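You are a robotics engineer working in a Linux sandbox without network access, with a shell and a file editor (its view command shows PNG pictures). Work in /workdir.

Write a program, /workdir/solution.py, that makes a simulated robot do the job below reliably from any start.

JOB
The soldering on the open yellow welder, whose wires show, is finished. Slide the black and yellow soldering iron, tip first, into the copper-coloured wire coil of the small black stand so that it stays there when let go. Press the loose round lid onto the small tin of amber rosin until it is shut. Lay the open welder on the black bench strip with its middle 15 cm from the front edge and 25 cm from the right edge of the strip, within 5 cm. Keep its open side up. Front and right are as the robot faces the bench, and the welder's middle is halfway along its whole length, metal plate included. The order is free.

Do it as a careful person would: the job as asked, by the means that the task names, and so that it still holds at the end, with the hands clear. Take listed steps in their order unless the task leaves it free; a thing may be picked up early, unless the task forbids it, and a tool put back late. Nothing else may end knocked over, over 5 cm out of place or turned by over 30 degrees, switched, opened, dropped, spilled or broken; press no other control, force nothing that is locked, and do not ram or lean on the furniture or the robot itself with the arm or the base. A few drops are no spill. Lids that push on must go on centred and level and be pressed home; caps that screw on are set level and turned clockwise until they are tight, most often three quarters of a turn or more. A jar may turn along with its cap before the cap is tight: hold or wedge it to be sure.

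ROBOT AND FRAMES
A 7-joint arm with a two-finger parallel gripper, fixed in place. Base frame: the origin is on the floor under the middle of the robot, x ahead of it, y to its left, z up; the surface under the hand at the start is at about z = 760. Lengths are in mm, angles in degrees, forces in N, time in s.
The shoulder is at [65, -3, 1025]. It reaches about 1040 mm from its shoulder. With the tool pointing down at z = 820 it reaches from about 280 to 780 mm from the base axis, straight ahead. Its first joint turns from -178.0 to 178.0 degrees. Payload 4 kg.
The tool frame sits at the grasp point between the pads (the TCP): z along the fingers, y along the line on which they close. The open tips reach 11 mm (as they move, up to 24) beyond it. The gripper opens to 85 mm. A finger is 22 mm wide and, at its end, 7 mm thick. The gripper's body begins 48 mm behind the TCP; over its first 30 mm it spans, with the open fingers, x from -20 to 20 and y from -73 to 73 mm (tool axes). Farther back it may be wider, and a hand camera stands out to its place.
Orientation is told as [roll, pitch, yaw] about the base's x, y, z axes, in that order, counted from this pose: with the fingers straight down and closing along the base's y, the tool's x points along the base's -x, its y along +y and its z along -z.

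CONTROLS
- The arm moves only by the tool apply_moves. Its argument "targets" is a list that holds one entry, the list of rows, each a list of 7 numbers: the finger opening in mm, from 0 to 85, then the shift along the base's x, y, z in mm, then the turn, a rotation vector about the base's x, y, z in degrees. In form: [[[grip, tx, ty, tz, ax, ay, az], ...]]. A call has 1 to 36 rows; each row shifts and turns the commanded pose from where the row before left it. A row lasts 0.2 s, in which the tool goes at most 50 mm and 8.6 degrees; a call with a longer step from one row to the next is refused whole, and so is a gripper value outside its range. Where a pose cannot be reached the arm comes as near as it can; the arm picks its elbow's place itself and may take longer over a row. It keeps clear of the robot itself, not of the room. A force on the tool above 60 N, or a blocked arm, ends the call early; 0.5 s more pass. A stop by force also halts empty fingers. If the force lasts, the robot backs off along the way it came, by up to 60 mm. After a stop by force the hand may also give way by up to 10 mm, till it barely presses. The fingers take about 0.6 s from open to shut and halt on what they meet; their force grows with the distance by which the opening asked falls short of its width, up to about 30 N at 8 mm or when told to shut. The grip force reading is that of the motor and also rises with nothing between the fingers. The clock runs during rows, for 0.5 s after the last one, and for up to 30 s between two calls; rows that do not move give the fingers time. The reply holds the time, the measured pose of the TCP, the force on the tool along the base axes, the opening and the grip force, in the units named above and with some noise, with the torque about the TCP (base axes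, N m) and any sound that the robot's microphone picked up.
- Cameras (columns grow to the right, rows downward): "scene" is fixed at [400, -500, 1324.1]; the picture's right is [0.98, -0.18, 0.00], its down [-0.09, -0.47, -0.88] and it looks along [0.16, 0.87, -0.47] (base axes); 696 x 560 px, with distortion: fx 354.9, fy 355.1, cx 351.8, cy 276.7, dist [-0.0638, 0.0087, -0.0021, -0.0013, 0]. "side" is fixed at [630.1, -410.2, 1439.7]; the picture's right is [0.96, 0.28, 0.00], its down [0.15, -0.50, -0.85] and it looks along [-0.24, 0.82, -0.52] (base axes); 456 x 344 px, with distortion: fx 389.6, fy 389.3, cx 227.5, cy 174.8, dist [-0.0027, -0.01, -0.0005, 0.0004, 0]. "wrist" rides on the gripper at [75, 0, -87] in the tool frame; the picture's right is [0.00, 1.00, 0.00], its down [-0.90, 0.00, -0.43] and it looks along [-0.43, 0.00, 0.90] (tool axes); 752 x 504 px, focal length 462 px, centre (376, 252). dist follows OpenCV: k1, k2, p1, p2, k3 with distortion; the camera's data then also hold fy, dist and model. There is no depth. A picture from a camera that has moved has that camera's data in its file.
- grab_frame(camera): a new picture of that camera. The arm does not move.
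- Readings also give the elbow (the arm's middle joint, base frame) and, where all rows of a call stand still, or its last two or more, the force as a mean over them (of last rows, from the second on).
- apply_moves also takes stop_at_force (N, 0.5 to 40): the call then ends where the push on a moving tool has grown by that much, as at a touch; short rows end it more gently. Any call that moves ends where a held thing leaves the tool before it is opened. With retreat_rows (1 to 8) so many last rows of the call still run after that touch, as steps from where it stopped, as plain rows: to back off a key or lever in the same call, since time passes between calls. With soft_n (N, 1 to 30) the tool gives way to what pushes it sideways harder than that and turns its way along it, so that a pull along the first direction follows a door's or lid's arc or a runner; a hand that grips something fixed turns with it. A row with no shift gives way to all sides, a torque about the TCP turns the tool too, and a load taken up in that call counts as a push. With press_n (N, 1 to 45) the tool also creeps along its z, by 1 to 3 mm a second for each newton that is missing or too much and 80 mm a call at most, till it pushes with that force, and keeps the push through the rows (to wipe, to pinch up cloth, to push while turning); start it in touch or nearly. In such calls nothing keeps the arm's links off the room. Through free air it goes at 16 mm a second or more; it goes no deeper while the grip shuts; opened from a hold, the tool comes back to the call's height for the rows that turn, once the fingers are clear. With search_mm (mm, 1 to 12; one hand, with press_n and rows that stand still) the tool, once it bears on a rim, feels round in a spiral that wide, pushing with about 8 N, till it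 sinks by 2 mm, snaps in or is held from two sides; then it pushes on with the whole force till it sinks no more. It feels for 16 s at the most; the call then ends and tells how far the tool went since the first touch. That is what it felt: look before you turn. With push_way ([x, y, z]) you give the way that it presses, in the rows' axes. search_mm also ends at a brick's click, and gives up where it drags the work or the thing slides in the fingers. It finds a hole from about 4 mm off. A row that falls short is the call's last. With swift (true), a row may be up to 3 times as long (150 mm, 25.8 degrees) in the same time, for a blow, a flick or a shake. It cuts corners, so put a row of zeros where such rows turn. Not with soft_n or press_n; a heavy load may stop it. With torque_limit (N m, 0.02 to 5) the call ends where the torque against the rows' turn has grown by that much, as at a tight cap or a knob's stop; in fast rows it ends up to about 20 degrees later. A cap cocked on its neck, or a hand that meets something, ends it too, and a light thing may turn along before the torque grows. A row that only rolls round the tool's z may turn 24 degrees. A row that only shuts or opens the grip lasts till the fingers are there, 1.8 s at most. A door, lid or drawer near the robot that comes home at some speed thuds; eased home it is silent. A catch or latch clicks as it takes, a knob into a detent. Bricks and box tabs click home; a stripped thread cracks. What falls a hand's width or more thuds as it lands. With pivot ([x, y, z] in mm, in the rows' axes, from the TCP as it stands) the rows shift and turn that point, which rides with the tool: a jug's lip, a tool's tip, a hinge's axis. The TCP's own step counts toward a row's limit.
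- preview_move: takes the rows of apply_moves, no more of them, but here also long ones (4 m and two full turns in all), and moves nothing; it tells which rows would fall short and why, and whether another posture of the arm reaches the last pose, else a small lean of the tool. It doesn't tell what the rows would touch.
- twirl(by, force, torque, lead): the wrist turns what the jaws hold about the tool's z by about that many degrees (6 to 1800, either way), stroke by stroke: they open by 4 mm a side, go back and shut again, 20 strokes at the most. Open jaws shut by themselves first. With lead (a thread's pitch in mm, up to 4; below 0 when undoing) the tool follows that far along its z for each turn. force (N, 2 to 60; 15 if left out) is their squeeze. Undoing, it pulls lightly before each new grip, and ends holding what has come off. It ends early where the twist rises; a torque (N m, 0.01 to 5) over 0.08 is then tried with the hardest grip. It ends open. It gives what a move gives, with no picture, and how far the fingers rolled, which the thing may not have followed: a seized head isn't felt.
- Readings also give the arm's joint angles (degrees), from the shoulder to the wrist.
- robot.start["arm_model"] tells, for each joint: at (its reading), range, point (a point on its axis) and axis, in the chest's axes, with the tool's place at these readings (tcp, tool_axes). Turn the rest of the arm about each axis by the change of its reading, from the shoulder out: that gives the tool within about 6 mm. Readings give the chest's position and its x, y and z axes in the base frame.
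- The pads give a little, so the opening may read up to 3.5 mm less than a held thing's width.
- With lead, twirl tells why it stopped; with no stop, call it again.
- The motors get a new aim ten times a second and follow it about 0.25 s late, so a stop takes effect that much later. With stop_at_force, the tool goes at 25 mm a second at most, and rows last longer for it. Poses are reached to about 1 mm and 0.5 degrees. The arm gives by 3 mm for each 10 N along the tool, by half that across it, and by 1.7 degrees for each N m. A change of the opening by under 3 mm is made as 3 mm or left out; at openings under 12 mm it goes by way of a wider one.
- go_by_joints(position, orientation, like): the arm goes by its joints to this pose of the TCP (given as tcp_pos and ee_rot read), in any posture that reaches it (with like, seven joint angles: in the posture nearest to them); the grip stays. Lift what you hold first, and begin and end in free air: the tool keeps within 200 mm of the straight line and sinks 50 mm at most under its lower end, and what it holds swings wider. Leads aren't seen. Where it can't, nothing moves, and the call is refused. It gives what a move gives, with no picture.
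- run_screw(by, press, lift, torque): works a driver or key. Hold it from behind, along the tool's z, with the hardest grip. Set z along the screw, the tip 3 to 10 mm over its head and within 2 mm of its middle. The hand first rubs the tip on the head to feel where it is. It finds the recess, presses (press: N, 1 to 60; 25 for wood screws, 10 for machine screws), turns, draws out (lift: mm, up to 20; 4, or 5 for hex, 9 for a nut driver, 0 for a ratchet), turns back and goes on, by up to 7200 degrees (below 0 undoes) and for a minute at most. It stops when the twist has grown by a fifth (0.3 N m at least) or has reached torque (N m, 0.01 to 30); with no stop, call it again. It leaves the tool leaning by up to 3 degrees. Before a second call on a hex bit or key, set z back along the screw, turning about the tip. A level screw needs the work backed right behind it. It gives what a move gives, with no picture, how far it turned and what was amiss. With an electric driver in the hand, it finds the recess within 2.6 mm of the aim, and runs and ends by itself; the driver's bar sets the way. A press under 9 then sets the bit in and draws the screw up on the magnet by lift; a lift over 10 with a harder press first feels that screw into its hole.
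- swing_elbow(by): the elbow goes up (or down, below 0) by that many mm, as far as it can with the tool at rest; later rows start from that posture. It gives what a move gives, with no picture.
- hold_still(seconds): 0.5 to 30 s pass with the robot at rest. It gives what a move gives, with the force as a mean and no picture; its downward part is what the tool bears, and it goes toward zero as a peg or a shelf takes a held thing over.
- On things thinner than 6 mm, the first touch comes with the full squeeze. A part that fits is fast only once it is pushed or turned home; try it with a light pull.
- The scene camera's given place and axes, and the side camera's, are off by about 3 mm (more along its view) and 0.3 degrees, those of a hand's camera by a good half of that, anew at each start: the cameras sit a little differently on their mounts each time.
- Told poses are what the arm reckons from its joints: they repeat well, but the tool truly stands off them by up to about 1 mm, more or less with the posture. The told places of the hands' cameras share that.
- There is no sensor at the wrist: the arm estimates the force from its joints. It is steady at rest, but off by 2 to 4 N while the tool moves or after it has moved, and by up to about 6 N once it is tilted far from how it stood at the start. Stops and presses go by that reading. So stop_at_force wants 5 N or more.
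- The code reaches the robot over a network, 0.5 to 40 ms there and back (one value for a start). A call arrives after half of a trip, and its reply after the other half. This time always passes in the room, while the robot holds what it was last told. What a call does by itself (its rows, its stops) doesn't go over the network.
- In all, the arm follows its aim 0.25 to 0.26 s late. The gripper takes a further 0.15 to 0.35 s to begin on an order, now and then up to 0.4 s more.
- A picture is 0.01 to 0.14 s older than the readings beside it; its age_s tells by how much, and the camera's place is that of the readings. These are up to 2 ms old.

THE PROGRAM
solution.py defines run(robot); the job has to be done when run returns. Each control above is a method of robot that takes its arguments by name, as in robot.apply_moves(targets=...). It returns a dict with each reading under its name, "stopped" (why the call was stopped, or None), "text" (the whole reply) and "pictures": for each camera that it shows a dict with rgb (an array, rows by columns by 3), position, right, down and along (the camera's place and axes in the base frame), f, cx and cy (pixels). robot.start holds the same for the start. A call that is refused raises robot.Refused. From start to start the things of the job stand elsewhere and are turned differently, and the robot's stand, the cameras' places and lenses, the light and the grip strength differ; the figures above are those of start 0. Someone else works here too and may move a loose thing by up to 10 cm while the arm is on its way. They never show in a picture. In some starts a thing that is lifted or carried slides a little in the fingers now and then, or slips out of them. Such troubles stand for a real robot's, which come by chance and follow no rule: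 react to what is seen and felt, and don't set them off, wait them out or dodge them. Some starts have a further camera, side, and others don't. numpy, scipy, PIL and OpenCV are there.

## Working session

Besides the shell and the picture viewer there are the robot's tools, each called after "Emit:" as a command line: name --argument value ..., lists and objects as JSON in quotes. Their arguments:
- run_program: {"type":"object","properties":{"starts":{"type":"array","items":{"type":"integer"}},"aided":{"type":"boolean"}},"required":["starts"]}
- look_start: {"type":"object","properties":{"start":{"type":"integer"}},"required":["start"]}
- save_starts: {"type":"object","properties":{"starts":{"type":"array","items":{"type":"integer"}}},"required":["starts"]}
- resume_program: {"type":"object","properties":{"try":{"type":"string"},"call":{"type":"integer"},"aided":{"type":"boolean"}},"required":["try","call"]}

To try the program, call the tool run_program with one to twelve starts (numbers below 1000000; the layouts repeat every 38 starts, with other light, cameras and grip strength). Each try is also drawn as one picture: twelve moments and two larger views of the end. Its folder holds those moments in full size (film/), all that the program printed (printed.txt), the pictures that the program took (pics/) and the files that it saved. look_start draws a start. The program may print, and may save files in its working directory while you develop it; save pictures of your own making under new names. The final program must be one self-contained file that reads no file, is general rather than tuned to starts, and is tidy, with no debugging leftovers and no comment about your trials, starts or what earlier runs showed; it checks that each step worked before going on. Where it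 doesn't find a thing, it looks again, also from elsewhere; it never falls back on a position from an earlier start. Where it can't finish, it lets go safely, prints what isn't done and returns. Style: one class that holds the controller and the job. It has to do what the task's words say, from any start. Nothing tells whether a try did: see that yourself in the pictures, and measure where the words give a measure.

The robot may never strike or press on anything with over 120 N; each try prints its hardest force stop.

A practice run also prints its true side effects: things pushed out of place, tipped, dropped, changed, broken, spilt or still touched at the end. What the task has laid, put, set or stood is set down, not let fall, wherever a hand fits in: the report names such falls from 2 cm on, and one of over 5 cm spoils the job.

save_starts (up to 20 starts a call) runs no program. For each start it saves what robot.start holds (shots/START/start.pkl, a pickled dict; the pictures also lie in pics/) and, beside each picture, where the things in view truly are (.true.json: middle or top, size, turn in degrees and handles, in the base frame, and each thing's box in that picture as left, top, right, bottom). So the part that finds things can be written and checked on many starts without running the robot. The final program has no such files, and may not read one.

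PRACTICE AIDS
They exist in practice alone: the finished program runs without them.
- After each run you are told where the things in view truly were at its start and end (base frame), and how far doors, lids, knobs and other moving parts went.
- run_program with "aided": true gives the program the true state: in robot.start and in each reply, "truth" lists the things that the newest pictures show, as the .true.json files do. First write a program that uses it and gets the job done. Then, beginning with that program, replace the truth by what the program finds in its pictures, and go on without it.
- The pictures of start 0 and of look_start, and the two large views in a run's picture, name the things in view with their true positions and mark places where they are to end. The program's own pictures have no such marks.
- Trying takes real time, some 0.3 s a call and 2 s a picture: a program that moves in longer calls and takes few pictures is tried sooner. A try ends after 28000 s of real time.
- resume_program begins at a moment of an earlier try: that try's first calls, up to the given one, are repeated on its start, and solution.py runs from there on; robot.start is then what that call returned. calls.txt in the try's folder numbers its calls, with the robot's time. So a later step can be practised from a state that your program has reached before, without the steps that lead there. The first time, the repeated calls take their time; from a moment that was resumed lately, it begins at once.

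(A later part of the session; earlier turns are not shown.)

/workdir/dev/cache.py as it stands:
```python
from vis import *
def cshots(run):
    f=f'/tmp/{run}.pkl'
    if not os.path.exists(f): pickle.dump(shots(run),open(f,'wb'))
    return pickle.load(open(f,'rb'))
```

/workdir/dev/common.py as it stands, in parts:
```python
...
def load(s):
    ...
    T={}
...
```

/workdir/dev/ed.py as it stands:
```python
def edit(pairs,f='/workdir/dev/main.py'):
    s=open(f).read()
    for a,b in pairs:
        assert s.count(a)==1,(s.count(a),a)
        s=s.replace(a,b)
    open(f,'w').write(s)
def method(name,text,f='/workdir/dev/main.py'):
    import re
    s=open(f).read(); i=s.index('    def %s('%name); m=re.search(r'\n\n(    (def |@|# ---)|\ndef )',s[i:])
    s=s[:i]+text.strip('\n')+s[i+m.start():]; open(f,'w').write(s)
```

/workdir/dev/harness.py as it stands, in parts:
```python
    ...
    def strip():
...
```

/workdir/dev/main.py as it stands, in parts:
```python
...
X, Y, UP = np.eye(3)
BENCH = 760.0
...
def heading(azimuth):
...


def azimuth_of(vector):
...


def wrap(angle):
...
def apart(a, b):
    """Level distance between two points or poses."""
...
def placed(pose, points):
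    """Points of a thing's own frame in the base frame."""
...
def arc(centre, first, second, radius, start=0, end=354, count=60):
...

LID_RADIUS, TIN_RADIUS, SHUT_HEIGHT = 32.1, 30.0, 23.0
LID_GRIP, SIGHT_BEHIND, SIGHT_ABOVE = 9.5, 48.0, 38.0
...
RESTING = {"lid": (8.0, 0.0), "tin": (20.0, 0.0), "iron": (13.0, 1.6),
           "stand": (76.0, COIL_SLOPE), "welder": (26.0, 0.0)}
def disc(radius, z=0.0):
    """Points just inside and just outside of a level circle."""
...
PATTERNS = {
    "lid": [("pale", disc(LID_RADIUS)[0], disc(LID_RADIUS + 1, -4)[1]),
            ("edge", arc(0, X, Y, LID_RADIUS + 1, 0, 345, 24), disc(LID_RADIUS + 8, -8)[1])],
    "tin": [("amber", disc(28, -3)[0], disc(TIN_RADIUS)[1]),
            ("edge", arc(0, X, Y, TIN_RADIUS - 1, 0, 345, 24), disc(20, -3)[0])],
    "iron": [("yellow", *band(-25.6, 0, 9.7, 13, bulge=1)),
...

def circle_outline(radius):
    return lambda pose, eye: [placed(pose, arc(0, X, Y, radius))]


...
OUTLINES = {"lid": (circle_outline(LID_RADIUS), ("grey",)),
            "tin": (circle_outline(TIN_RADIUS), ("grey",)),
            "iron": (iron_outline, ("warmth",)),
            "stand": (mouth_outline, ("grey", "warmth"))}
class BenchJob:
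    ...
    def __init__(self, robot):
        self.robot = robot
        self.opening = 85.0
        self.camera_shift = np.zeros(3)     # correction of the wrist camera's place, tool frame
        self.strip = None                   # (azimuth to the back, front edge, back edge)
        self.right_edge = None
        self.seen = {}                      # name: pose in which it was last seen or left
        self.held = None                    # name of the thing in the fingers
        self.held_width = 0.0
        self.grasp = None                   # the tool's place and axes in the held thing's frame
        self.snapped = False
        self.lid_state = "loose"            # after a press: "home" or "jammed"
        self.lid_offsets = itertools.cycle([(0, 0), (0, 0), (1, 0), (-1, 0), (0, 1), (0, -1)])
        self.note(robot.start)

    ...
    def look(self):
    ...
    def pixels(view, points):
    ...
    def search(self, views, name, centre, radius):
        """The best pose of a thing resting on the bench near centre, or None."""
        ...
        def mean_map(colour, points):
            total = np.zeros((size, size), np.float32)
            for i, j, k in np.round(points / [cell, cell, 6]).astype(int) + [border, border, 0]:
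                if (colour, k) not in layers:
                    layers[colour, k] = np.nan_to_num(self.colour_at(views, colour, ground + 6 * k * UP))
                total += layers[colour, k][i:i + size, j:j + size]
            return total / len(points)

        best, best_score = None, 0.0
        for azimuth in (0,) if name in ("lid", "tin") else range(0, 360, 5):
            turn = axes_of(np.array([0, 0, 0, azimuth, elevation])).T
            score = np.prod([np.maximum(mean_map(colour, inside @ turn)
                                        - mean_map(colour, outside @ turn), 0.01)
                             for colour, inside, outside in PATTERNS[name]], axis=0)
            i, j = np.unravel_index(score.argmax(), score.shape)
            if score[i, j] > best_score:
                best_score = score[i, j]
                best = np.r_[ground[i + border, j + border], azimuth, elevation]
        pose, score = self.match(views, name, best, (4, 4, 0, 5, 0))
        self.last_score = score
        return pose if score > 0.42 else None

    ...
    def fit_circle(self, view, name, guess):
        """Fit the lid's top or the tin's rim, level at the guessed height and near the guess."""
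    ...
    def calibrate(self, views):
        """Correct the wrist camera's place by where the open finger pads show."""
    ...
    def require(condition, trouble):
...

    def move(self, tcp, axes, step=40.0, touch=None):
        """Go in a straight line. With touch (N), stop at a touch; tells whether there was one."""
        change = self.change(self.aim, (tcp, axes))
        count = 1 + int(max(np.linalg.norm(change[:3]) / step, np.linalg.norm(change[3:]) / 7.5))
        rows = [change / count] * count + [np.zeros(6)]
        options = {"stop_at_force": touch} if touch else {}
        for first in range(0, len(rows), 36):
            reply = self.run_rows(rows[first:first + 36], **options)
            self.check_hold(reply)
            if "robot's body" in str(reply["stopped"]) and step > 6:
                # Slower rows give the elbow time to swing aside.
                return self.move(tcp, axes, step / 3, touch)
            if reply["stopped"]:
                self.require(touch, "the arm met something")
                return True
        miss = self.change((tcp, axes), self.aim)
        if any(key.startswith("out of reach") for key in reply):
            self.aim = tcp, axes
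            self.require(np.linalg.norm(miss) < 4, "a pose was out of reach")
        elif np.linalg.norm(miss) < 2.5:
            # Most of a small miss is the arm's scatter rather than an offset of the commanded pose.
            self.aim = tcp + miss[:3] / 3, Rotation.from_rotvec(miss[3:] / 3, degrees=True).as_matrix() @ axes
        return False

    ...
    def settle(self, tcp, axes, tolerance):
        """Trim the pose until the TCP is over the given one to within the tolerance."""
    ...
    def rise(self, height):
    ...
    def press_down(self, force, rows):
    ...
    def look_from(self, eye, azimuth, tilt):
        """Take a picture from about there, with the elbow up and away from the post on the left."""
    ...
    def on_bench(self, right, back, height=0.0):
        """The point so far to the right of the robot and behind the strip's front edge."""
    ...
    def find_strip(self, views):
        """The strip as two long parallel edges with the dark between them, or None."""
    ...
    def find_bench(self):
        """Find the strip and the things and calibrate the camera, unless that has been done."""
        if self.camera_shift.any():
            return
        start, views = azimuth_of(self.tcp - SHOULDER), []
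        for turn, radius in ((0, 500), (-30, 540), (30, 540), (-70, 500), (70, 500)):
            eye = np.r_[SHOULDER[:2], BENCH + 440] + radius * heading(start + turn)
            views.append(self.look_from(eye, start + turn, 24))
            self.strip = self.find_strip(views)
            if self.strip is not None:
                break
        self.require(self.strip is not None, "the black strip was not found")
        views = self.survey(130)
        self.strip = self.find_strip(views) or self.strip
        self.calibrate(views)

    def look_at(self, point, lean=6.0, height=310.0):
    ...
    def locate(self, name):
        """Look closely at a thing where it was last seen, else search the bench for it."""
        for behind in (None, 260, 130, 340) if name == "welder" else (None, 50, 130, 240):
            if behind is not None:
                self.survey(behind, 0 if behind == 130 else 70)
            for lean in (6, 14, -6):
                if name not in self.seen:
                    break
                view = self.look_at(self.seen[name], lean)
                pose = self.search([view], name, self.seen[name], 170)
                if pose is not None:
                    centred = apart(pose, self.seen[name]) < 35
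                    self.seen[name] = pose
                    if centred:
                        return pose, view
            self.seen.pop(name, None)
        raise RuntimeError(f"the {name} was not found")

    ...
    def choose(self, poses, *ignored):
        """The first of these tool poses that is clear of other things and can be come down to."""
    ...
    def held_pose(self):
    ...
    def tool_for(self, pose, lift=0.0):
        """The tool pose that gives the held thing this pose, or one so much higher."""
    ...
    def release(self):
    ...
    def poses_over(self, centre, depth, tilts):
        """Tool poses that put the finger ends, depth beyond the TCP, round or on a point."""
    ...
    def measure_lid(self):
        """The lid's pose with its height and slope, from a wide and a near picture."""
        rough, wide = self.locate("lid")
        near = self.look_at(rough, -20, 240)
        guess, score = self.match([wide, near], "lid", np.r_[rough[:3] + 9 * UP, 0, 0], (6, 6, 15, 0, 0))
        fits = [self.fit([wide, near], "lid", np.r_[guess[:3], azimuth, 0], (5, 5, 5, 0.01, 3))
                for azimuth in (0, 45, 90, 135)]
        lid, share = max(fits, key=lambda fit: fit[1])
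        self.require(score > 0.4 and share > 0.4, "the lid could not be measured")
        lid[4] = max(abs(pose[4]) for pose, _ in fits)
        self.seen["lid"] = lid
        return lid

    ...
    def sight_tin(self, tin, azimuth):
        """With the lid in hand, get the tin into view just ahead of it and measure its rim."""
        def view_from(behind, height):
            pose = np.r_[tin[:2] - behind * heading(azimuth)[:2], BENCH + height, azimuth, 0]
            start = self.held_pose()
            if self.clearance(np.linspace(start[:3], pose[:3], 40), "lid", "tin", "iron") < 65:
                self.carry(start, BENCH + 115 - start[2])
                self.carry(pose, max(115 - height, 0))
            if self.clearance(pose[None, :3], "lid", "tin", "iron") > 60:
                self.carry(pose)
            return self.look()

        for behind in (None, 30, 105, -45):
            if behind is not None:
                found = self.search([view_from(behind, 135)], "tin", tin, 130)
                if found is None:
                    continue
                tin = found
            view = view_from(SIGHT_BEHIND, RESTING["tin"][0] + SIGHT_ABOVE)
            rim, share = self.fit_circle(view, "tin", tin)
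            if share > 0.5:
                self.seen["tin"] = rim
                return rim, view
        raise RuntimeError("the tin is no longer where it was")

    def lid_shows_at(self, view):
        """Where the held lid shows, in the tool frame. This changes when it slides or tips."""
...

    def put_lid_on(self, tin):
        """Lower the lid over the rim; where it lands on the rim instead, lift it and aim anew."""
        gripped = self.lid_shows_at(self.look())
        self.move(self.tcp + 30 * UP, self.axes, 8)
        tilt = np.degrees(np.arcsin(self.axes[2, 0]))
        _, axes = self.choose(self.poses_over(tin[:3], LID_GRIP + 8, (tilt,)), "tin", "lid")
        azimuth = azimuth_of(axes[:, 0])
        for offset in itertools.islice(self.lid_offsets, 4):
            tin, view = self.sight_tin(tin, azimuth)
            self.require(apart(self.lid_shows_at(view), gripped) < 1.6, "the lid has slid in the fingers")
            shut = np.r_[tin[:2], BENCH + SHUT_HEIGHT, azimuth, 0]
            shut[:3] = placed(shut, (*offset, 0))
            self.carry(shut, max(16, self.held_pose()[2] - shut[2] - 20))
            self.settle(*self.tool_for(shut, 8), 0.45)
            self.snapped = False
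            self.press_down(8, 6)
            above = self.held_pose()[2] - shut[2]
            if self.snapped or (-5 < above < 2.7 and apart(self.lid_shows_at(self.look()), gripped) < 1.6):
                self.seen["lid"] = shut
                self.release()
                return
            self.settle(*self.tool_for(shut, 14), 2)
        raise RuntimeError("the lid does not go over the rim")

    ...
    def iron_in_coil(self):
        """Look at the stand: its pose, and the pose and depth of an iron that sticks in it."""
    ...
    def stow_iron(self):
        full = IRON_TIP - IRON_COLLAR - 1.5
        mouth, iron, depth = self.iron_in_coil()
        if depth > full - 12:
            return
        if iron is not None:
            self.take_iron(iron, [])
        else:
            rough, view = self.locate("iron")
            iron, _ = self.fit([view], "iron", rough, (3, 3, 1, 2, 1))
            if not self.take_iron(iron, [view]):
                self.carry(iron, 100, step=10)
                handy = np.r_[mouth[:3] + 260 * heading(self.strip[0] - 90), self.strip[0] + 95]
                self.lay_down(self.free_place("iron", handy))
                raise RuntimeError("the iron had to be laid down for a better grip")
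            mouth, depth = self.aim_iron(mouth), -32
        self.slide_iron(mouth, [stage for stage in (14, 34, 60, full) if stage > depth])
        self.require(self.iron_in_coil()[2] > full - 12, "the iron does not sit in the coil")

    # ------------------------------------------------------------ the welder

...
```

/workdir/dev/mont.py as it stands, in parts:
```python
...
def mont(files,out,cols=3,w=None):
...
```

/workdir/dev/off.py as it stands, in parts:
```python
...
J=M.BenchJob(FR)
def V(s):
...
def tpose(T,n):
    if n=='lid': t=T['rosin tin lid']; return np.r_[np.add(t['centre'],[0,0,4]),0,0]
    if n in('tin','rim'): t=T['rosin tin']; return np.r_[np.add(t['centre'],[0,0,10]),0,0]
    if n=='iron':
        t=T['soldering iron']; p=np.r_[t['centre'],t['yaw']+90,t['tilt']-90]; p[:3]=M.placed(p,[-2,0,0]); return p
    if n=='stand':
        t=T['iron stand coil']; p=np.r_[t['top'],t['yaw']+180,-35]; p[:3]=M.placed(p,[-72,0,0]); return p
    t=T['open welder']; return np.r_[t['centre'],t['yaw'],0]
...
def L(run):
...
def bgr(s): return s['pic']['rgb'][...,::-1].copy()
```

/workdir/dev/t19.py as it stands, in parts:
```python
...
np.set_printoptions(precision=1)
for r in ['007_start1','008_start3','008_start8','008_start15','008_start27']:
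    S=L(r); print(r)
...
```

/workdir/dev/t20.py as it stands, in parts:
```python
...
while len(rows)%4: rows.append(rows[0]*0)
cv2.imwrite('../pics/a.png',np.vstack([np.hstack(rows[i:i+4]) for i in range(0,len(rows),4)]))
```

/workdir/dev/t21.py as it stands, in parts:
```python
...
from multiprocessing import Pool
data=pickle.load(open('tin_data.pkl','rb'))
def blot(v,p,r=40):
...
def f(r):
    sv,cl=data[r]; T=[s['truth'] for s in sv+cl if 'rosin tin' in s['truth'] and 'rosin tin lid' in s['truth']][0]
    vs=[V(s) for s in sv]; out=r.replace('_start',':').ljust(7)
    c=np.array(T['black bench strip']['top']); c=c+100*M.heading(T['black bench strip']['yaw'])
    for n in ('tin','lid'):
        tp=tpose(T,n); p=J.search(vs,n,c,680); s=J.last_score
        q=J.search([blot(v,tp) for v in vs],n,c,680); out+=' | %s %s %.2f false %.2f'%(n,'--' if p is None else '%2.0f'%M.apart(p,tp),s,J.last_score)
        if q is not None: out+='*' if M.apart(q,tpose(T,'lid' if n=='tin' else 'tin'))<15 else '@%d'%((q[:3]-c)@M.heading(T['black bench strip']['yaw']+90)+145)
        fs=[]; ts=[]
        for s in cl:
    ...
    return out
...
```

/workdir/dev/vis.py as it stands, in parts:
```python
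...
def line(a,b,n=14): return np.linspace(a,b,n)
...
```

```bash
cd /workdir/dev; cat > t22.py <<'EOF'
from off import *
data=pickle.load(open('tin_data.pkl','rb'))
def blot(v,p,r=40):
    u=J.pixels(v,M.arc(p[:3],M.X,M.Y,r)); t=v['clear'].copy(); cv2.fillPoly(t,[np.clip(u,-3000,3000).astype(np.int32)],0); return dict(v,clear=t)
ims=[]
def put(v,q,sc,r):
    im=v['rgb'][...,::-1].copy(); cv2.polylines(im,[J.pixels(v,M.arc(q[:3],M.X,M.Y,32)).astype(np.int32)],True,(0,0,255),2); cv2.putText(im,'%s %.2f'%(r,sc),(5,490),0,1,(0,255,0),2); ims.append(im)
for r in ('008_start27','009_start27','009_start7','018_start24','018_start20','015_start5'):
    sv,cl=data[r]; T=[s['truth'] for s in sv+cl if 'rosin tin' in s['truth'] and 'rosin tin lid' in s['truth']][0]
    best=[]
    for s in cl:
        v=V(s); q=J.search([blot(v,tpose(T,'lid'))],'lid',v['eye'],200); best.append((J.last_score,q,v))
    sc,q,v=max(best,key=lambda b:b[0]); put(v,q,sc,r)
for r in ('008_start27','018_start19'):
    sv,cl=data[r]; T=[s['truth'] for s in sv+cl if 'rosin tin' in s['truth'] and 'rosin tin lid' in s['truth']][0]
    c=np.array(T['black bench strip']['top']); c=c+100*M.heading(T['black bench strip']['yaw'])
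    vs=[blot(V(s),tpose(T,'tin')) for s in sv]; q=J.search(vs,'tin',c,680); put(min(vs,key=lambda v:M.apart(v['eye'],q)),q,J.last_score,r)
mont(ims,'../pics/a.png',4,376)
EOF
python t22.py
```

```text
(no output)
```

View /workdir/pics/a.png

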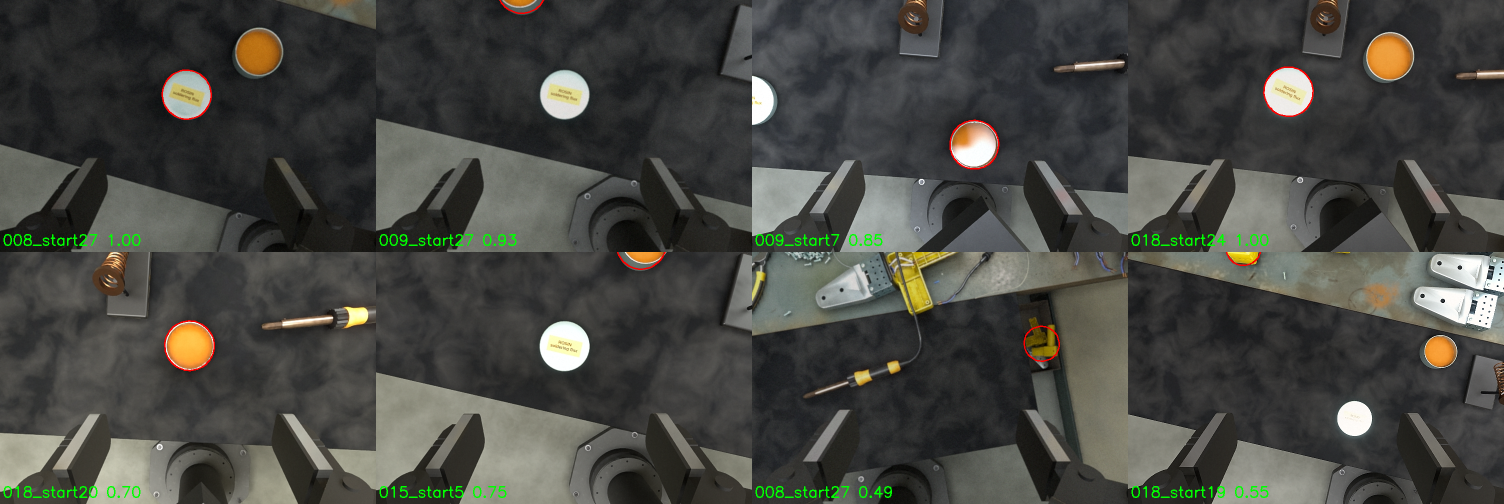

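```bash
cd /workdir; ls runs/018_start20/film runs/018_start25/film | tr '\n' ' '; python - <<'EOF'
import cv2,glob,numpy as np
ims=[]
for r in ('018_start20','018_start25'):
    f=sorted(glob.glob(f'/workdir/runs/{r}/film/*.png'))
    for x in f[-2:]:
        im=cv2.imread(x); print(x,im.shape); ims.append(cv2.resize(im,(720,540)))
cv2.imwrite('/workdir/pics/a.png',np.vstack([np.hstack(ims[:2]),np.hstack(ims[2:])]))
EOF
```

```text
runs/018_start20/film: 00_0s.png 01_14s.png 02_35s.png 03_46s.png 04_57s.png 05_69s.png 06_90s.png 07_100s.png 08_115s.png 09_132s.png 10_157s.png 11_165s.png  runs/018_start25/film: 00_0s.png 01_31s.png 02_54s.png 03_87s.png 04_111s.png 05_144s.png 06_183s.png 07_229s.png 08_284s.png 09_372s.png 10_467s.png 11_573s.png /workdir/runs/018_start20/film/10_157s.png (400, 640, 3)
/workdir/runs/018_start20/film/11_165s.png (400, 640, 3)
/workdir/runs/018_start25/film/10_467s.png (400, 640, 3)
/workdir/runs/018_start25/film/11_573s.png (400, 640, 3)
```

View /workdir/pics/a.png

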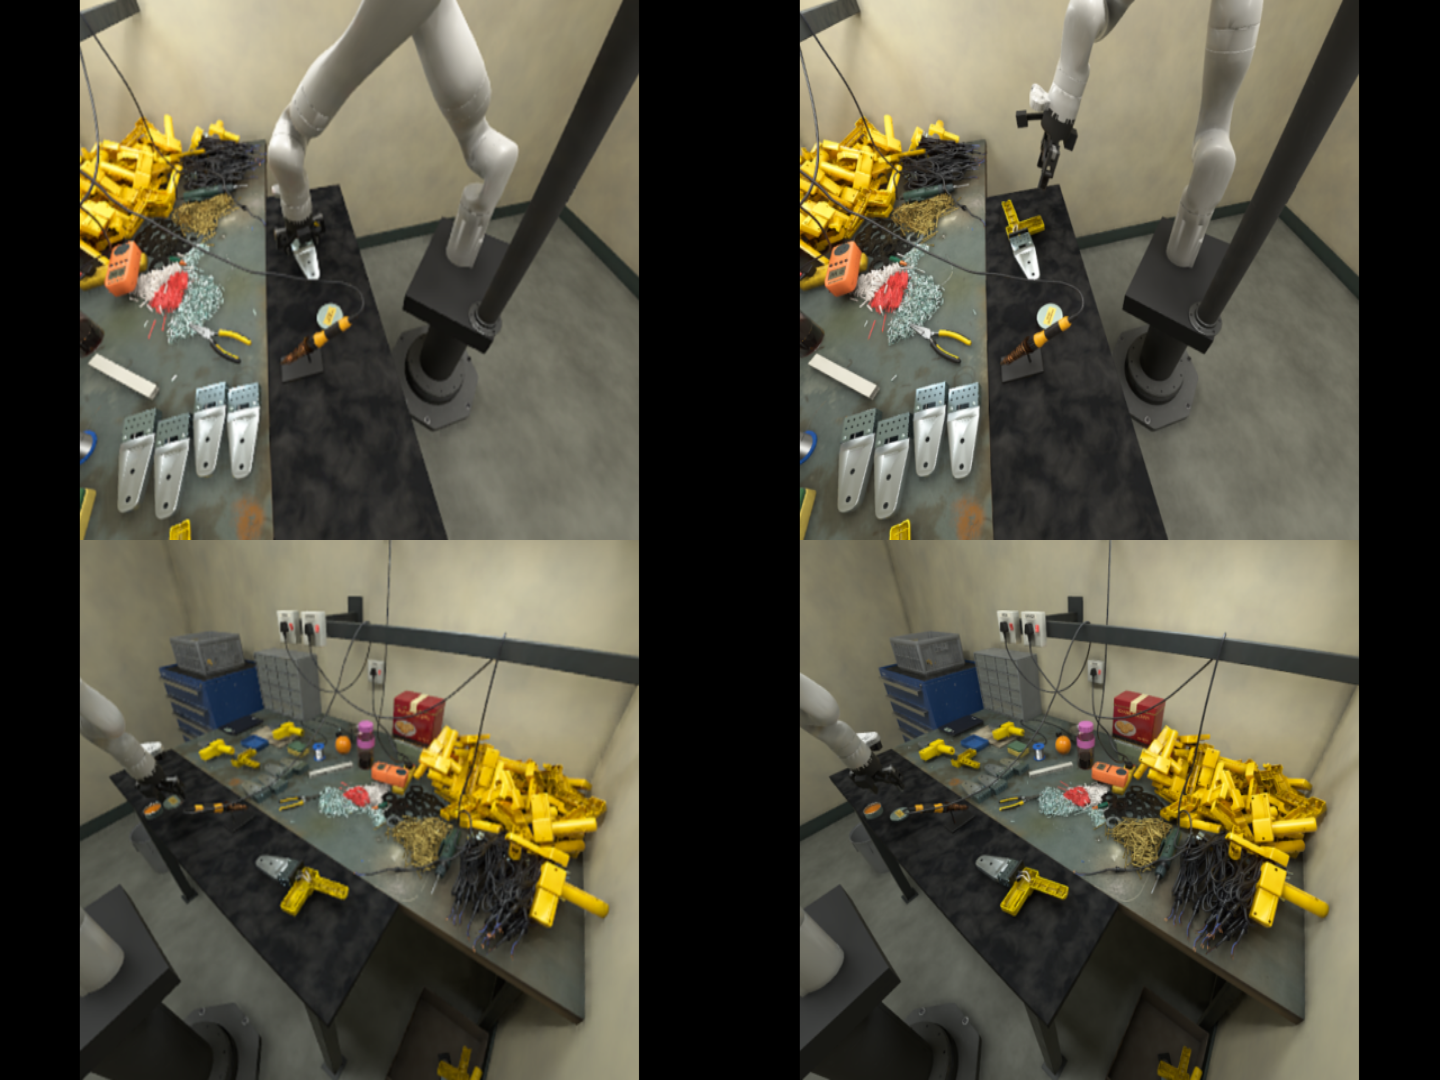

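```bash
cd /workdir/dev; ls ../runs/018_start20/pics | head -4; cat > t23.py <<'EOF'
from off import *
import json
S=L('018_start20'); c=json.load(open('../runs/018_start20/pics/000_scene.json')); print({k:c[k] for k in c if k in('position','f','fy','cx','cy','dist','width','height','size')}, cv2.imread('../runs/018_start20/pics/000_scene.png').shape)
H,W=cv2.imread('../runs/018_start20/pics/000_scene.png').shape[:2]
print([(i,s['tag'][-28:]) for i,s in enumerate(S)][-7:])
s=S[-5]; v=V(s); im=bgr(s)
pts=np.array([[1071,320],[1080,311],[1083,299],[1076,287],[1050,283],[1020,280],[985,274],[950,259],[920,241],[880,220]],float)
pts=(pts-[720,0])*[640/720,400/540]; k=400/H; pts=(pts-[(640-W*k)/2,0])/k
K=np.array([[c['f'],0,c['cx']],[0,c.get('fy',c['f']),c['cy']],[0,0,1]]); n=cv2.undistortPoints(pts[:,None],K,np.array(c.get('dist',[0]*5)))[:,0]
R=np.column_stack([c['right'],c['down'],c['along']]); e=np.array(c['position'])
for q in n:
    d=R@np.r_[q,1]
    for z,col in ((880,(255,0,0)),(900,(0,255,0)),(920,(0,255,255)),(940,(0,0,255)),(960,(255,0,255)),(980,(255,255,255))):
        p=e+d*(z-e[2])/d[2]; u=J.pixels(v,p); cv2.circle(im,tuple(int(x) for x in u),3,col,-1)
print(s['p'],S[-4]['p'])
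cv2.imwrite('../pics/a.png',im)
EOF
python t23.py
```

```text
000_scene.json
000_scene.png
000_side.json
000_side.png
{'position': [50.0, 650.0, 1324.1], 'f': 314.9, 'cx': 351.8, 'cy': 276.7, 'fy': 315.1, 'dist': [-0.0638, 0.0087, -0.0021, -0.0013, 0]} (560, 696, 3)
[(25, 'un_code/stow_iron/slide_iron'), (26, 'un_code/stow_iron/slide_iron'), (27, 'locate/look_at/look_from'), (28, 'er/find_right_edge/look_from'), (29, 'locate/look_at/look_from'), (30, 'as_main/_run_code/lay_welder'), (31, 'locate/look_at/look_from')]
[233.6 436.6 960.4] [426.5 304.1 989.1]
```

View /workdir/pics/a.png

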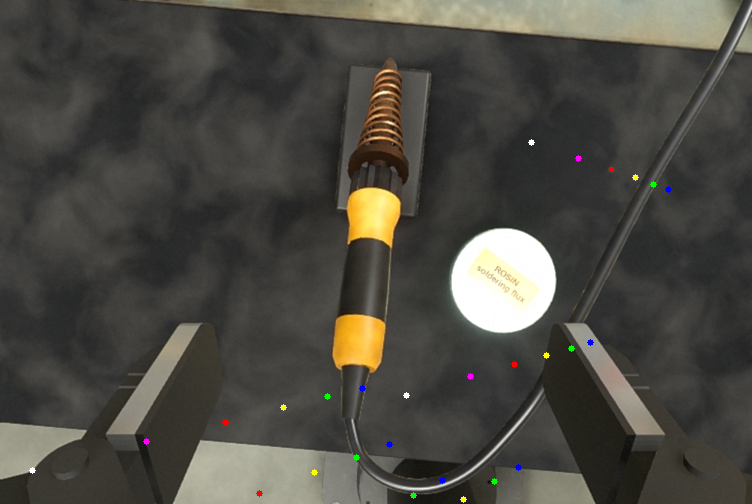

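```bash
cd /workdir/dev; cat > p34.py <<'EOF'
from ed import *
edit([
('''    "lid": [("pale", disc(LID_RADIUS)[0], disc(LID_RADIUS + 1, -4)[1]),''','''    "lid": [("pale", disc(28)[0], disc(LID_RADIUS + 1, -4)[1]),'''),
('''        return pose if score > 0.42 else None''','''        return pose if score > (0.58 if is_round else 0.42) else None'''),
('''        best, best_score = None, 0.0
        for azimuth in (0,) if name in ("lid", "tin") else range(0, 360, 5):''','''        best, best_score, is_round = None, 0.0, name in ("lid", "tin")
        for azimuth in (0,) if is_round else range(0, 360, 5):'''),
('''def circle_outline(radius):
    return lambda pose, eye: [placed(pose, arc(0, X, Y, radius))]''','''def circle_outline(*radii):
    return lambda pose, eye: [placed(pose, arc(0, X, Y, radius)) for radius in radii]'''),
('''circle_outline(TIN_RADIUS)''','''circle_outline(TIN_RADIUS, TIN_RADIUS - 1.2)'''),
('''        self.lid_offsets = itertools.cycle([(0, 0), (0, 0), (1, 0), (-1, 0), (0, 1), (0, -1)])
''','''        self.hook_depths = itertools.cycle([2.2, 3.0, 1.5])
'''),
('''    def move(self, tcp, axes, step=40.0, touch=None):
        """Go in a straight line. With touch (N), stop at a touch; tells whether there was one."""
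        change = self.change(self.aim, (tcp, axes))
        count = 1 + int(max(np.linalg.norm(change[:3]) / step, np.linalg.norm(change[3:]) / 7.5))
        rows = [change / count] * count + [np.zeros(6)]
''','''    def move(self, tcp, axes, step=40.0, touch=None, via=()):
        """Go in straight lines. With touch (N), stop at a touch; tells whether there was one."""
        poses, rows = [self.aim, *via, (tcp, axes), (tcp, axes)], []
        for change in map(self.change, poses, poses[1:]):
            count = 1 + int(max(np.linalg.norm(change[:3]) / step, np.linalg.norm(change[3:]) / 7.5))
            rows += [change / count] * count
'''),
('''        views = self.survey(130)
        self.strip = self.find_strip(views) or self.strip
        self.calibrate(views)
''','''        views = self.survey(130, 175)
        self.strip = self.find_strip(views) or self.strip
        self.calibrate(views)
        if "tin" not in self.seen:      # in glare it may have passed for the lid
            self.survey(240, 110)
'''),
('''        for behind in (None, 260, 130, 340) if name == "welder" else (None, 50, 130, 240):
            if behind is not None:
                self.survey(behind, 0 if behind == 130 else 70)
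            for lean in (6, 14, -6):''','''        sweeps = [(240, 110, 0), (50, 150, 70), (160, 300, 70)]
        for sweep in (None, *(sweeps[::-1] if name == "welder" else sweeps)):
            if sweep:
                self.survey(*sweep)
            for lean in (6, 14, -6):'''),
('''        self.require(score > 0.4 and share > 0.4, "the lid could not be measured")
''','''        del self.seen["lid"]
        self.require(score > 0.4 and share > 0.4, "the lid could not be measured")
'''),
('''        raise RuntimeError("the tin is no longer where it was")''','''        del self.seen["tin"]
        raise RuntimeError("the tin is no longer where it was")'''),
('''        self.require(self.iron_in_coil()[2] > full - 12, "the iron does not sit in the coil")
''','''        self.require(self.iron_in_coil()[2] > full - 12, "the iron does not sit in the coil")
        self.rise(290)      # above the loop of its cord
'''),
])
method('survey','''
    def survey(self, behind, aim, stagger=0.0):
        """Look along the bench and note where the things of the job lie.

        The camera is so far behind the front edge, and looks at the line that is aim behind it.
        """
        azimuth, views = self.strip[0], []
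        tilt = 25 + np.degrees(np.arctan2(aim - behind, 440))
        for right in (240, 25, -190, -405):
            eye = self.on_bench(right + stagger, behind, 440)
            views.append(self.look_from(eye, azimuth + wrap(azimuth_of(eye) - azimuth) / 3, tilt))
        for name in PATTERNS:
            pose = self.search(views, name, self.on_bench(-90, 180), 680)
            if pose is not None:
                self.seen[name] = pose
        return views
''')
method('put_lid_on','''
    def hook_lid(self, rim, depth):
        """Hook the lid's near side over the rim and level it while pushing, which centres the tin."""
        def tool(gap, height, slope):
            skirt = np.r_[placed(rim, (-TIN_RADIUS - gap, 0, height)), rim[3], slope]
            return self.tool_for(np.r_[placed(skirt, (LID_RADIUS - 1, 0, 8)), skirt[3:]])

        self.move(*tool(4, max(12, self.held_pose()[2] - rim[2] - 30), 12), 20)
        self.settle(*tool(4, 5, 12), 0.9)
        hooked = [tool(gap, -depth, slope) for gap, slope in ((4, 12), (4, 12), (-3, 12), (-3.5, 8),
                                                              (-4, 5), (-4.5, 2.5), (-4.5, 0))]
        self.move(*tool(-3.8, -depth, 0), 3, via=hooked)

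    def put_lid_on(self, tin):
        """Set the lid over the rim; where it lands on the rim instead, lift it and aim anew."""
        gripped = self.lid_shows_at(self.look())
        self.move(self.tcp + 30 * UP, self.axes, 8)
        tilt = np.degrees(np.arcsin(self.axes[2, 0]))
        _, axes = self.choose(self.poses_over(tin[:3], LID_GRIP + 8, (tilt,)), "tin", "lid")
        azimuth = azimuth_of(axes[:, 0])
        for depth in itertools.islice(self.hook_depths, 4):
            tin, view = self.sight_tin(tin, azimuth)
            self.require(apart(self.lid_shows_at(view), gripped) < 2, "the lid has slid in the fingers")
            self.snapped = False
            self.hook_lid(np.r_[tin[:2], BENCH + RESTING["tin"][0], azimuth, 0], depth)
            self.press_down(8, 4)
            lid = self.held_pose()
            above = lid[2] - BENCH - SHUT_HEIGHT
            if self.snapped or (-5 < above < 2.7 and apart(self.lid_shows_at(self.look()), gripped) < 2):
                self.seen["lid"] = lid
                self.release()
                return
            self.settle(*self.tool_for(lid, 14), 2)
        raise RuntimeError("the lid does not go over the rim")
''')
EOF
PYTHONPATH=. python p34.py; python t21.py | cut -c1-110 | sed -e 's/.*| lid/lid/' | tr '\n' ';' | cut -c1-2000
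cat > t24.py <<'EOF'
from off import *
rs=sorted(r for r in os.listdir('../runs') if r[:3] in('015','018') and r!='018_start25')
res={}
D=[(r,s,V(s)) for r in rs for s in L(r) if 'sight_tin' in s['tag'] and s['p'][2]<850]
for radii in ((30,),(30,29.1),(30,28.8),(30.1,28.8),(30,28.5)):
    M.OUTLINES['tin']=(M.circle_outline(*radii),('grey',)); E=[];Sh=[]
    for r,s,v in D:
        tp=tpose(s['truth'],'tin'); p,sh=J.fit_circle(v,'tin',tp+[2,-1,0,0,0]); E.append((p-tp)[:3]@s['R']); Sh.append(sh)
    E=np.array(E); print(radii,len(E),'mean',E.mean(0).round(2),'sd',E.std(0).round(2),'share',np.percentile(Sh,(0,10,50)).round(2))
EOF
python t24.py
```

```text
lid  2 0.99 false 0.27 close 1.00 false 0.49 0.71 0.8;lid  3 0.97 false 0.36 close 0.97 false 0.98 0.84 0.8;lid  2 0.96 false 0.27 close 1.00 false 0.43 0.83 0.9;lid  3 0.97 false 0.38 close 1.00 false 0.32 0.83 0.9;lid  3 0.96 false 0.31 close 1.00 false 0.35 0.84 0.8;lid  3 0.98 false 0.27 close 1.00 false 0.34 0.73 0.8;lid  1 0.95 false 0.65* close 0.99 false 0.39 0.79 0.;lid  3 0.97 false 0.29 close 0.97 false 0.37 0.84 0.9;lid  1 1.00 false 0.31 close 1.00 false 0.74 0.79 0.9;lid  4 0.98 false 0.70* close 1.00 false 0.74 0.88 0.;lid  3 0.97 false 0.41 close 1.00 false 0.35 0.83 0.8;lid  3 0.99 false 0.31 close 1.00 false 0.28 0.80 0.8;lid  0 0.98 false 0.38 close 1.00 false 0.39 0.81 0.9;lid  0 0.98 false 0.35 close 1.00 false 0.33 0.65 0.9;lid  3 0.98 false 0.32 close 0.98 false 0.75 0.82 0.8;lid  2 0.98 false 0.45 close 1.00 false 0.32 0.83 0.8;lid  3 0.99 false 0.38 close 1.00 false 0.33 0.81 0.9;lid  1 0.97 false 0.24 close 1.00 false 0.32 0.79 0.8;lid  5 0.94 false 0.37 close 0.99 false 0.44 0.74 0.8;lid  0 0.98 false 0.33 close 1.00 false 0.38 0.82 0.9;lid  3 0.96 false 0.33 close 1.00 false 0.35 0.78 0.8;lid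  2 0.99 false 0.74* close 1.00 false 0.35 0.82 0.;lid  2 0.99 false 0.60* close 0.99 false 0.34 0.83 0.;lid  2 0.98 false 0.30 close 1.00 false 1.00 0.85 0.8;lid  2 0.96 false 0.58* close 0.98 false 0.53 0.84 0.;lid  2 0.95 false 0.93* close 9.00 false 0.38 0.79 0.;lid  1 0.95 false 0.38 close 0.98 false 0.37 0.83 0.8;lid  3 0.96 false 0.34 close 1.00 false 0.30 0.78 0.8;
(30,) 45 mean [ 0.14  0.13 -0.07] sd [0.67 0.42 0.17] share [0.45 0.5  0.92]
(30, 29.1) 45 mean [ 0.34  0.09 -0.02] sd [0.54 0.41 0.2 ] share [0.44 0.64 0.9 ]
(30, 28.8) 45 mean [ 0.4   0.08 -0.29] sd [0.57 0.4  0.26] share [0.55 0.71 0.92]
(30.1, 28.8) 45 mean [ 0.34  0.1  -0.16] sd [0.56 0.4  0.26] share [0.68 0.8  0.92]
(30, 28.5) 45 mean [ 0.4   0.15 -0.28] sd [0.56 0.41 0.17] share [0.34 0.43 0.52]
```

```bash
cd /workdir/dev; sed -i 's/LID_RADIUS, TIN_RADIUS, SHUT_HEIGHT = 32.1, 30.0, 23.0/LID_RADIUS, TIN_RADIUS, SHUT_HEIGHT = 32.1, 30.1, 23.0/' main.py; cat > tw_tin.py <<'EOF'

def _tweak(job,P):
    job.stow_iron=lambda:None; job.lay_welder=lambda:None
EOF
cat main.py harness.py tw_tin.py > ../solution.py
```

```text
(no output)
```

Emit:
run_program --starts '[19,17,25,26,7,8]' --aided true

```text
start 19: the program ran to its end; ended at 88 s after 64 calls; force stops 0; side effects: none; picture: runs/019_start19/film.png
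truly, at the start (base frame, mm): soldering iron middle [497.0, 255.0, 773.0], turned 54.0 degrees; iron stand coil top [354.0, 495.0, 795.0], turned -136.0 degrees; rosin tin middle [289.0, 567.0, 770.0], turned -30.0 degrees; open welder middle [681.0, 294.0, 786.0], turned -34.0 degrees; black bench strip top [223.0, 492.0, 760.0], turned -45.0 degrees; iron stand middle [332.0, 474.0, 804.0], turned -45.0 degrees; short screw middle [520.0, 442.0, 762.0], turned -25.0 degrees; long-nose pliers middle [552.0, 529.0, 766.0], turned 10.0 degrees; heater plate middle [358.0, 629.0, 771.0], turned -47.0 degrees; pliers handle middle [523.0, 551.0, 766.0], turned to 0.0 degrees (shut 0.0, open 28.0); rosin tin lid middle [92.0, 545.0, 764.0], turned -45.0 degrees; short screw middle [620.0, 467.0, 762.0], turned -49.0 degrees; heater plate middle [419.0, 665.0, 771.0], turned -45.0 degrees; housing screw middle [638.0, 457.0, 762.0], turned 42.0 degrees; housing screw middle [649.0, 441.0, 762.0], turned 85.0 degrees; iron cord middle [749.0, 503.0, 1037.0]
truly, at the end (base frame, mm): soldering iron middle [497.0, 255.0, 773.0], turned 54.0 degrees; iron stand coil top [354.0, 495.0, 795.0], turned -136.0 degrees; rosin tin middle [291.0, 572.0, 770.0], turned -31.0 degrees; open welder middle [681.0, 294.0, 786.0], turned -34.0 degrees; black bench strip top [223.0, 492.0, 760.0], turned -45.0 degrees; rosin tin lid middle [291.0, 572.0, 779.0], turned -64.0 degrees; heater plate middle [358.0, 629.0, 771.0], turned -47.0 degrees; iron stand middle [332.0, 474.0, 804.0], turned -45.0 degrees; heater plate middle [419.0, 665.0, 771.0], turned -45.0 degrees; heater plate middle [438.0, 742.0, 771.0], turned -43.0 degrees; pliers handle middle [523.0, 551.0, 766.0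], turned to 0.0 degrees (shut 0.0, open 28.0); long-nose pliers middle [552.0, 529.0, 766.0], turned 10.0 degrees; housing cover middle [310.0, 846.0, 773.0], turned -37.0 degrees; heater plate middle [505.0, 776.0, 771.0], turned -42.0 degrees; housing cover middle [144.0, 913.0, 808.0], turned -41.0 degrees; trunking offcut middle [679.0, 714.0, 767.0], turned 13.0 degrees
truly, parts that move: pliers handle turns from 0 (shut) to 28 (open) degrees: 0 at the start, 0 to 0 on the way, 0 at the end
Done: the tin is shut, the iron is in its stand and the welder is in its place.
t 88.1 calls 64 pics 16 cpu 8

start 17: the program ran to its end; ended at 87 s after 64 calls; force stops 0; side effects: none; picture: runs/019_start17/film.png
truly, at the start (base frame, mm): soldering iron middle [497.0, 255.0, 773.0], turned 54.0 degrees; iron stand coil top [354.0, 495.0, 795.0], turned -136.0 degrees; rosin tin middle [189.0, 663.0, 770.0], turned 43.0 degrees; open welder middle [681.0, 294.0, 786.0], turned -34.0 degrees; black bench strip top [223.0, 492.0, 760.0], turned -45.0 degrees; stripped cord end middle [726.0, 206.0, 763.0], turned 162.0 degrees
truly, at the end (base frame, mm): soldering iron middle [497.0, 255.0, 773.0], turned 54.0 degrees; iron stand coil top [354.0, 495.0, 795.0], turned -136.0 degrees; rosin tin middle [189.0, 667.0, 770.0], turned 44.0 degrees; open welder middle [681.0, 294.0, 786.0], turned -34.0 degrees; black bench strip top [223.0, 492.0, 760.0], turned -45.0 degrees; rosin tin lid middle [189.0, 667.0, 779.0], turned -52.0 degrees; heater plate middle [358.0, 629.0, 771.0], turned -47.0 degrees; short screw middle [123.0, 845.0, 762.0], turned 65.0 degrees; iron stand middle [332.0, 474.0, 804.0], turned -45.0 degrees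; housing cover middle [310.0, 846.0, 773.0], turned -37.0 degrees; heater plate middle [419.0, 665.0, 771.0], turned -45.0 degrees; heater plate middle [438.0, 742.0, 771.0], turned -43.0 degrees; housing cover middle [144.0, 913.0, 808.0], turned -41.0 degrees; heater plate middle [505.0, 776.0, 771.0], turned -42.0 degrees; pliers handle middle [523.0, 551.0, 766.0], turned to 0.0 degrees (shut 0.0, open 28.0); long-nose pliers middle [552.0, 529.0, 766.0], turned 10.0 degrees
truly, parts that move: pliers handle turns from 0 (shut) to 28 (open) degrees: 0 at the start, 0 to 0 on the way, 0 at the end
Done: the tin is shut, the iron is in its stand and the welder is in its place.
t 87.0 calls 64 pics 16 cpu 8

start 25: the program ran to its end; ended at 94 s after 64 calls; force stops 0; side effects: none; picture: runs/019_start25/film.png
truly, at the start (base frame, mm): soldering iron middle [481.0, -172.0, 773.0], turned 9.0 degrees; iron stand coil top [550.0, 99.0, 795.0], turned 179.0 degrees; rosin tin middle [349.0, 418.0, 770.0], turned -154.0 degrees; open welder middle [640.0, -274.0, 786.0], turned -79.0 degrees; black bench strip top [455.0, 190.0, 760.0], turned -90.0 degrees; iron stand middle [520.0, 100.0, 804.0], turned -90.0 degrees; short screw middle [630.0, -55.0, 762.0], turned -70.0 degrees; iron cord middle [835.0, -175.0, 1037.0]; long-nose pliers middle [714.0, -17.0, 766.0], turned -35.0 degrees; pliers handle middle [710.0, 20.0, 766.0], turned to 0.0 degrees (shut 0.0, open 28.0); short screw middle [719.0, -109.0, 762.0], turned -94.0 degrees; housing screw middle [724.0, -128.0, 762.0], turned -3.0 degrees; housing screw middle [721.0, -147.0, 762.0], turned 40.0 degrees; solder wire middle [722.0, -213.0, 761.0], turned -90.0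 degrees; short screw middle [750.0, -169.0, 762.0], turned -73.0 degrees; heater plate middle [648.0, 191.0, 771.0], turned -92.0 degrees
truly, at the end (base frame, mm): soldering iron middle [481.0, -172.0, 773.0], turned 9.0 degrees; iron stand coil top [550.0, 99.0, 795.0], turned 179.0 degrees; rosin tin middle [353.0, 423.0, 770.0], turned -155.0 degrees; open welder middle [640.0, -274.0, 786.0], turned -79.0 degrees; black bench strip top [455.0, 190.0, 760.0], turned -90.0 degrees; rosin tin lid middle [353.0, 423.0, 779.0], turned -78.0 degrees; iron stand middle [520.0, 100.0, 804.0], turned -90.0 degrees; housing cover middle [698.0, 544.0, 808.0], turned -86.0 degrees; heater plate middle [648.0, 191.0, 771.0], turned -92.0 degrees; housing cover middle [767.0, 378.0, 773.0], turned -82.0 degrees
truly, parts that move: pliers handle turns from 0 (shut) to 28 (open) degrees: 0 at the start, 0 to 0 on the way, 0 at the end
Done: the tin is shut, the iron is in its stand and the welder is in its place.
t 94.0 calls 64 pics 16 cpu 8

start 26: the program ran to its end; ended at 107 s after 76 calls; force stops 0; side effects: none; picture: runs/019_start26/film.png
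truly, at the start (base frame, mm): soldering iron middle [497.0, 325.0, 773.0], turned 54.0 degrees; iron stand coil top [354.0, 565.0, 795.0], turned -136.0 degrees; rosin tin middle [241.0, 441.0, 770.0], turned 109.0 degrees; open welder middle [681.0, 365.0, 786.0], turned -34.0 degrees; black bench strip top [223.0, 562.0, 760.0], turned -45.0 degrees; iron stand middle [332.0, 545.0, 804.0], turned -45.0 degrees; short screw middle [519.0, 513.0, 762.0], turned -25.0 degrees
truly, at the end (base frame, mm): soldering iron middle [497.0, 325.0, 773.0], turned 54.0 degrees; iron stand coil top [354.0, 565.0, 795.0], turned -136.0 degrees; rosin tin middle [243.0, 447.0, 770.0], turned 110.0 degrees; open welder middle [681.0, 365.0, 786.0], turned -34.0 degrees; black bench strip top [223.0, 562.0, 760.0], turned -45.0 degrees; rosin tin lid middle [243.0, 447.0, 779.0], turned -64.0 degrees; iron stand middle [332.0, 545.0, 804.0], turned -45.0 degrees; heater plate middle [358.0, 699.0, 771.0], turned -47.0 degrees; long-nose pliers middle [552.0, 600.0, 766.0], turned 10.0 degrees; pliers handle middle [523.0, 622.0, 766.0], turned to 0.0 degrees (shut 0.0, open 28.0); heater plate middle [419.0, 736.0, 771.0], turned -45.0 degrees; heater plate middle [438.0, 812.0, 771.0], turned -43.0 degrees
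truly, parts that move: pliers handle turns from 0 (shut) to 28 (open) degrees: 0 at the start, 0 to 0 on the way, 0 at the end; driver socket switch turns from -12 (shut) to 12 (open) degrees: 12 at the start, 12 to 12 on the way, 12 at the end; iron socket switch turns from -12 (shut) to 12 (open) degrees: -12 at the start, -12 to -12 on the way, -12 at the end
Done: the tin is shut, the iron is in its stand and the welder is in its place.
t 107.2 calls 76 pics 20 cpu 12

start 7: the program ran to its end; ended at 90 s after 64 calls; force stops 0; side effects: none; picture: runs/019_start7/film.png
truly, at the start (base frame, mm): soldering iron middle [426.0, 254.0, 773.0], turned 54.0 degrees; iron stand coil top [283.0, 494.0, 795.0], turned -136.0 degrees; rosin tin middle [206.0, 307.0, 770.0], turned 162.0 degrees; open welder middle [611.0, 294.0, 786.0], turned -34.0 degrees; black bench strip top [152.0, 491.0, 760.0], turned -45.0 degrees; iron cord middle [679.0, 502.0, 1037.0]; short screw middle [449.0, 442.0, 762.0], turned -25.0 degrees; iron stand middle [262.0, 474.0, 804.0], turned -45.0 degrees; solder wire middle [625.0, 395.0, 761.0], turned -45.0 degrees; short screw middle [550.0, 467.0, 762.0], turned -49.0 degrees; housing screw middle [578.0, 441.0, 762.0], turned 85.0 degrees; long-nose pliers middle [481.0, 529.0, 766.0], turned 10.0 degrees; housing screw middle [567.0, 457.0, 762.0], turned 42.0 degrees; stripped cord end middle [655.0, 206.0, 763.0], turned 162.0 degrees
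truly, at the end (base frame, mm): soldering iron middle [426.0, 254.0, 773.0], turned 54.0 degrees; iron stand coil top [283.0, 494.0, 795.0], turned -136.0 degrees; rosin tin middle [209.0, 312.0, 770.0], turned 161.0 degrees; open welder middle [611.0, 294.0, 786.0], turned -34.0 degrees; black bench strip top [152.0, 491.0, 760.0], turned -45.0 degrees; rosin tin lid middle [209.0, 312.0, 779.0], turned -69.0 degrees; iron stand middle [262.0, 474.0, 804.0], turned -45.0 degrees; long-nose pliers middle [481.0, 529.0, 766.0], turned 10.0 degrees; heater plate middle [287.0, 629.0, 771.0], turned -47.0 degrees; pliers handle middle [453.0, 551.0, 766.0], turned to 0.0 degrees (shut 0.0, open 28.0); heater plate middle [349.0, 665.0, 771.0], turned -45.0 degrees
truly, parts that move: pliers handle turns from 0 (shut) to 28 (open) degrees: 0 at the start, 0 to 0 on the way, 0 at the end
Done: the tin is shut, the iron is in its stand and the welder is in its place.
t 90.1 calls 64 pics 16 cpu 8

start 8: the program ran to its end; ended at 91 s after 65 calls; force stops 0; side effects: none; picture: runs/019_start8/film.png
truly, at the start (base frame, mm): soldering iron middle [532.0, 290.0, 773.0], turned 54.0 degrees; iron stand coil top [389.0, 530.0, 795.0], turned -136.0 degrees; rosin tin middle [186.0, 680.0, 770.0], turned -143.0 degrees; open welder middle [717.0, 330.0, 786.0], turned -34.0 degrees; black bench strip top [258.0, 527.0, 760.0], turned -45.0 degrees; rosin tin lid middle [127.0, 580.0, 764.0], turned -45.0 degrees
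truly, at the end (base frame, mm): soldering iron middle [532.0, 290.0, 773.0], turned 54.0 degrees; iron stand coil top [389.0, 530.0, 795.0], turned -136.0 degrees; rosin tin middle [186.0, 686.0, 770.0], turned -144.0 degrees; open welder middle [717.0, 330.0, 786.0], turned -34.0 degrees; black bench strip top [258.0, 527.0, 760.0], turned -45.0 degrees; rosin tin lid middle [186.0, 686.0, 779.0], turned -49.0 degrees; heater plate middle [393.0, 664.0, 771.0], turned -47.0 degrees; iron stand middle [367.0, 509.0, 804.0], turned -45.0 degrees; short screw middle [159.0, 880.0, 762.0], turned 65.0 degrees; housing cover middle [345.0, 881.0, 773.0], turned -37.0 degrees; heater plate middle [454.0, 700.0, 771.0], turned -45.0 degrees; heater plate middle [473.0, 777.0, 771.0], turned -43.0 degrees; pliers handle middle [558.0, 587.0, 766.0], turned to 0.0 degrees (shut 0.0, open 28.0); heater plate middle [540.0, 811.0, 771.0], turned -42.0 degrees; long-nose pliers middle [587.0, 564.0, 766.0], turned 10.0 degrees
truly, parts that move: pliers handle turns from 0 (shut) to 28 (open) degrees: 0 at the start, 0 to 0 on the way, 0 at the end
Done: the tin is shut, the iron is in its stand and the welder is in its place.
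t 90.9 calls 65 pics 16 cpu 9
```

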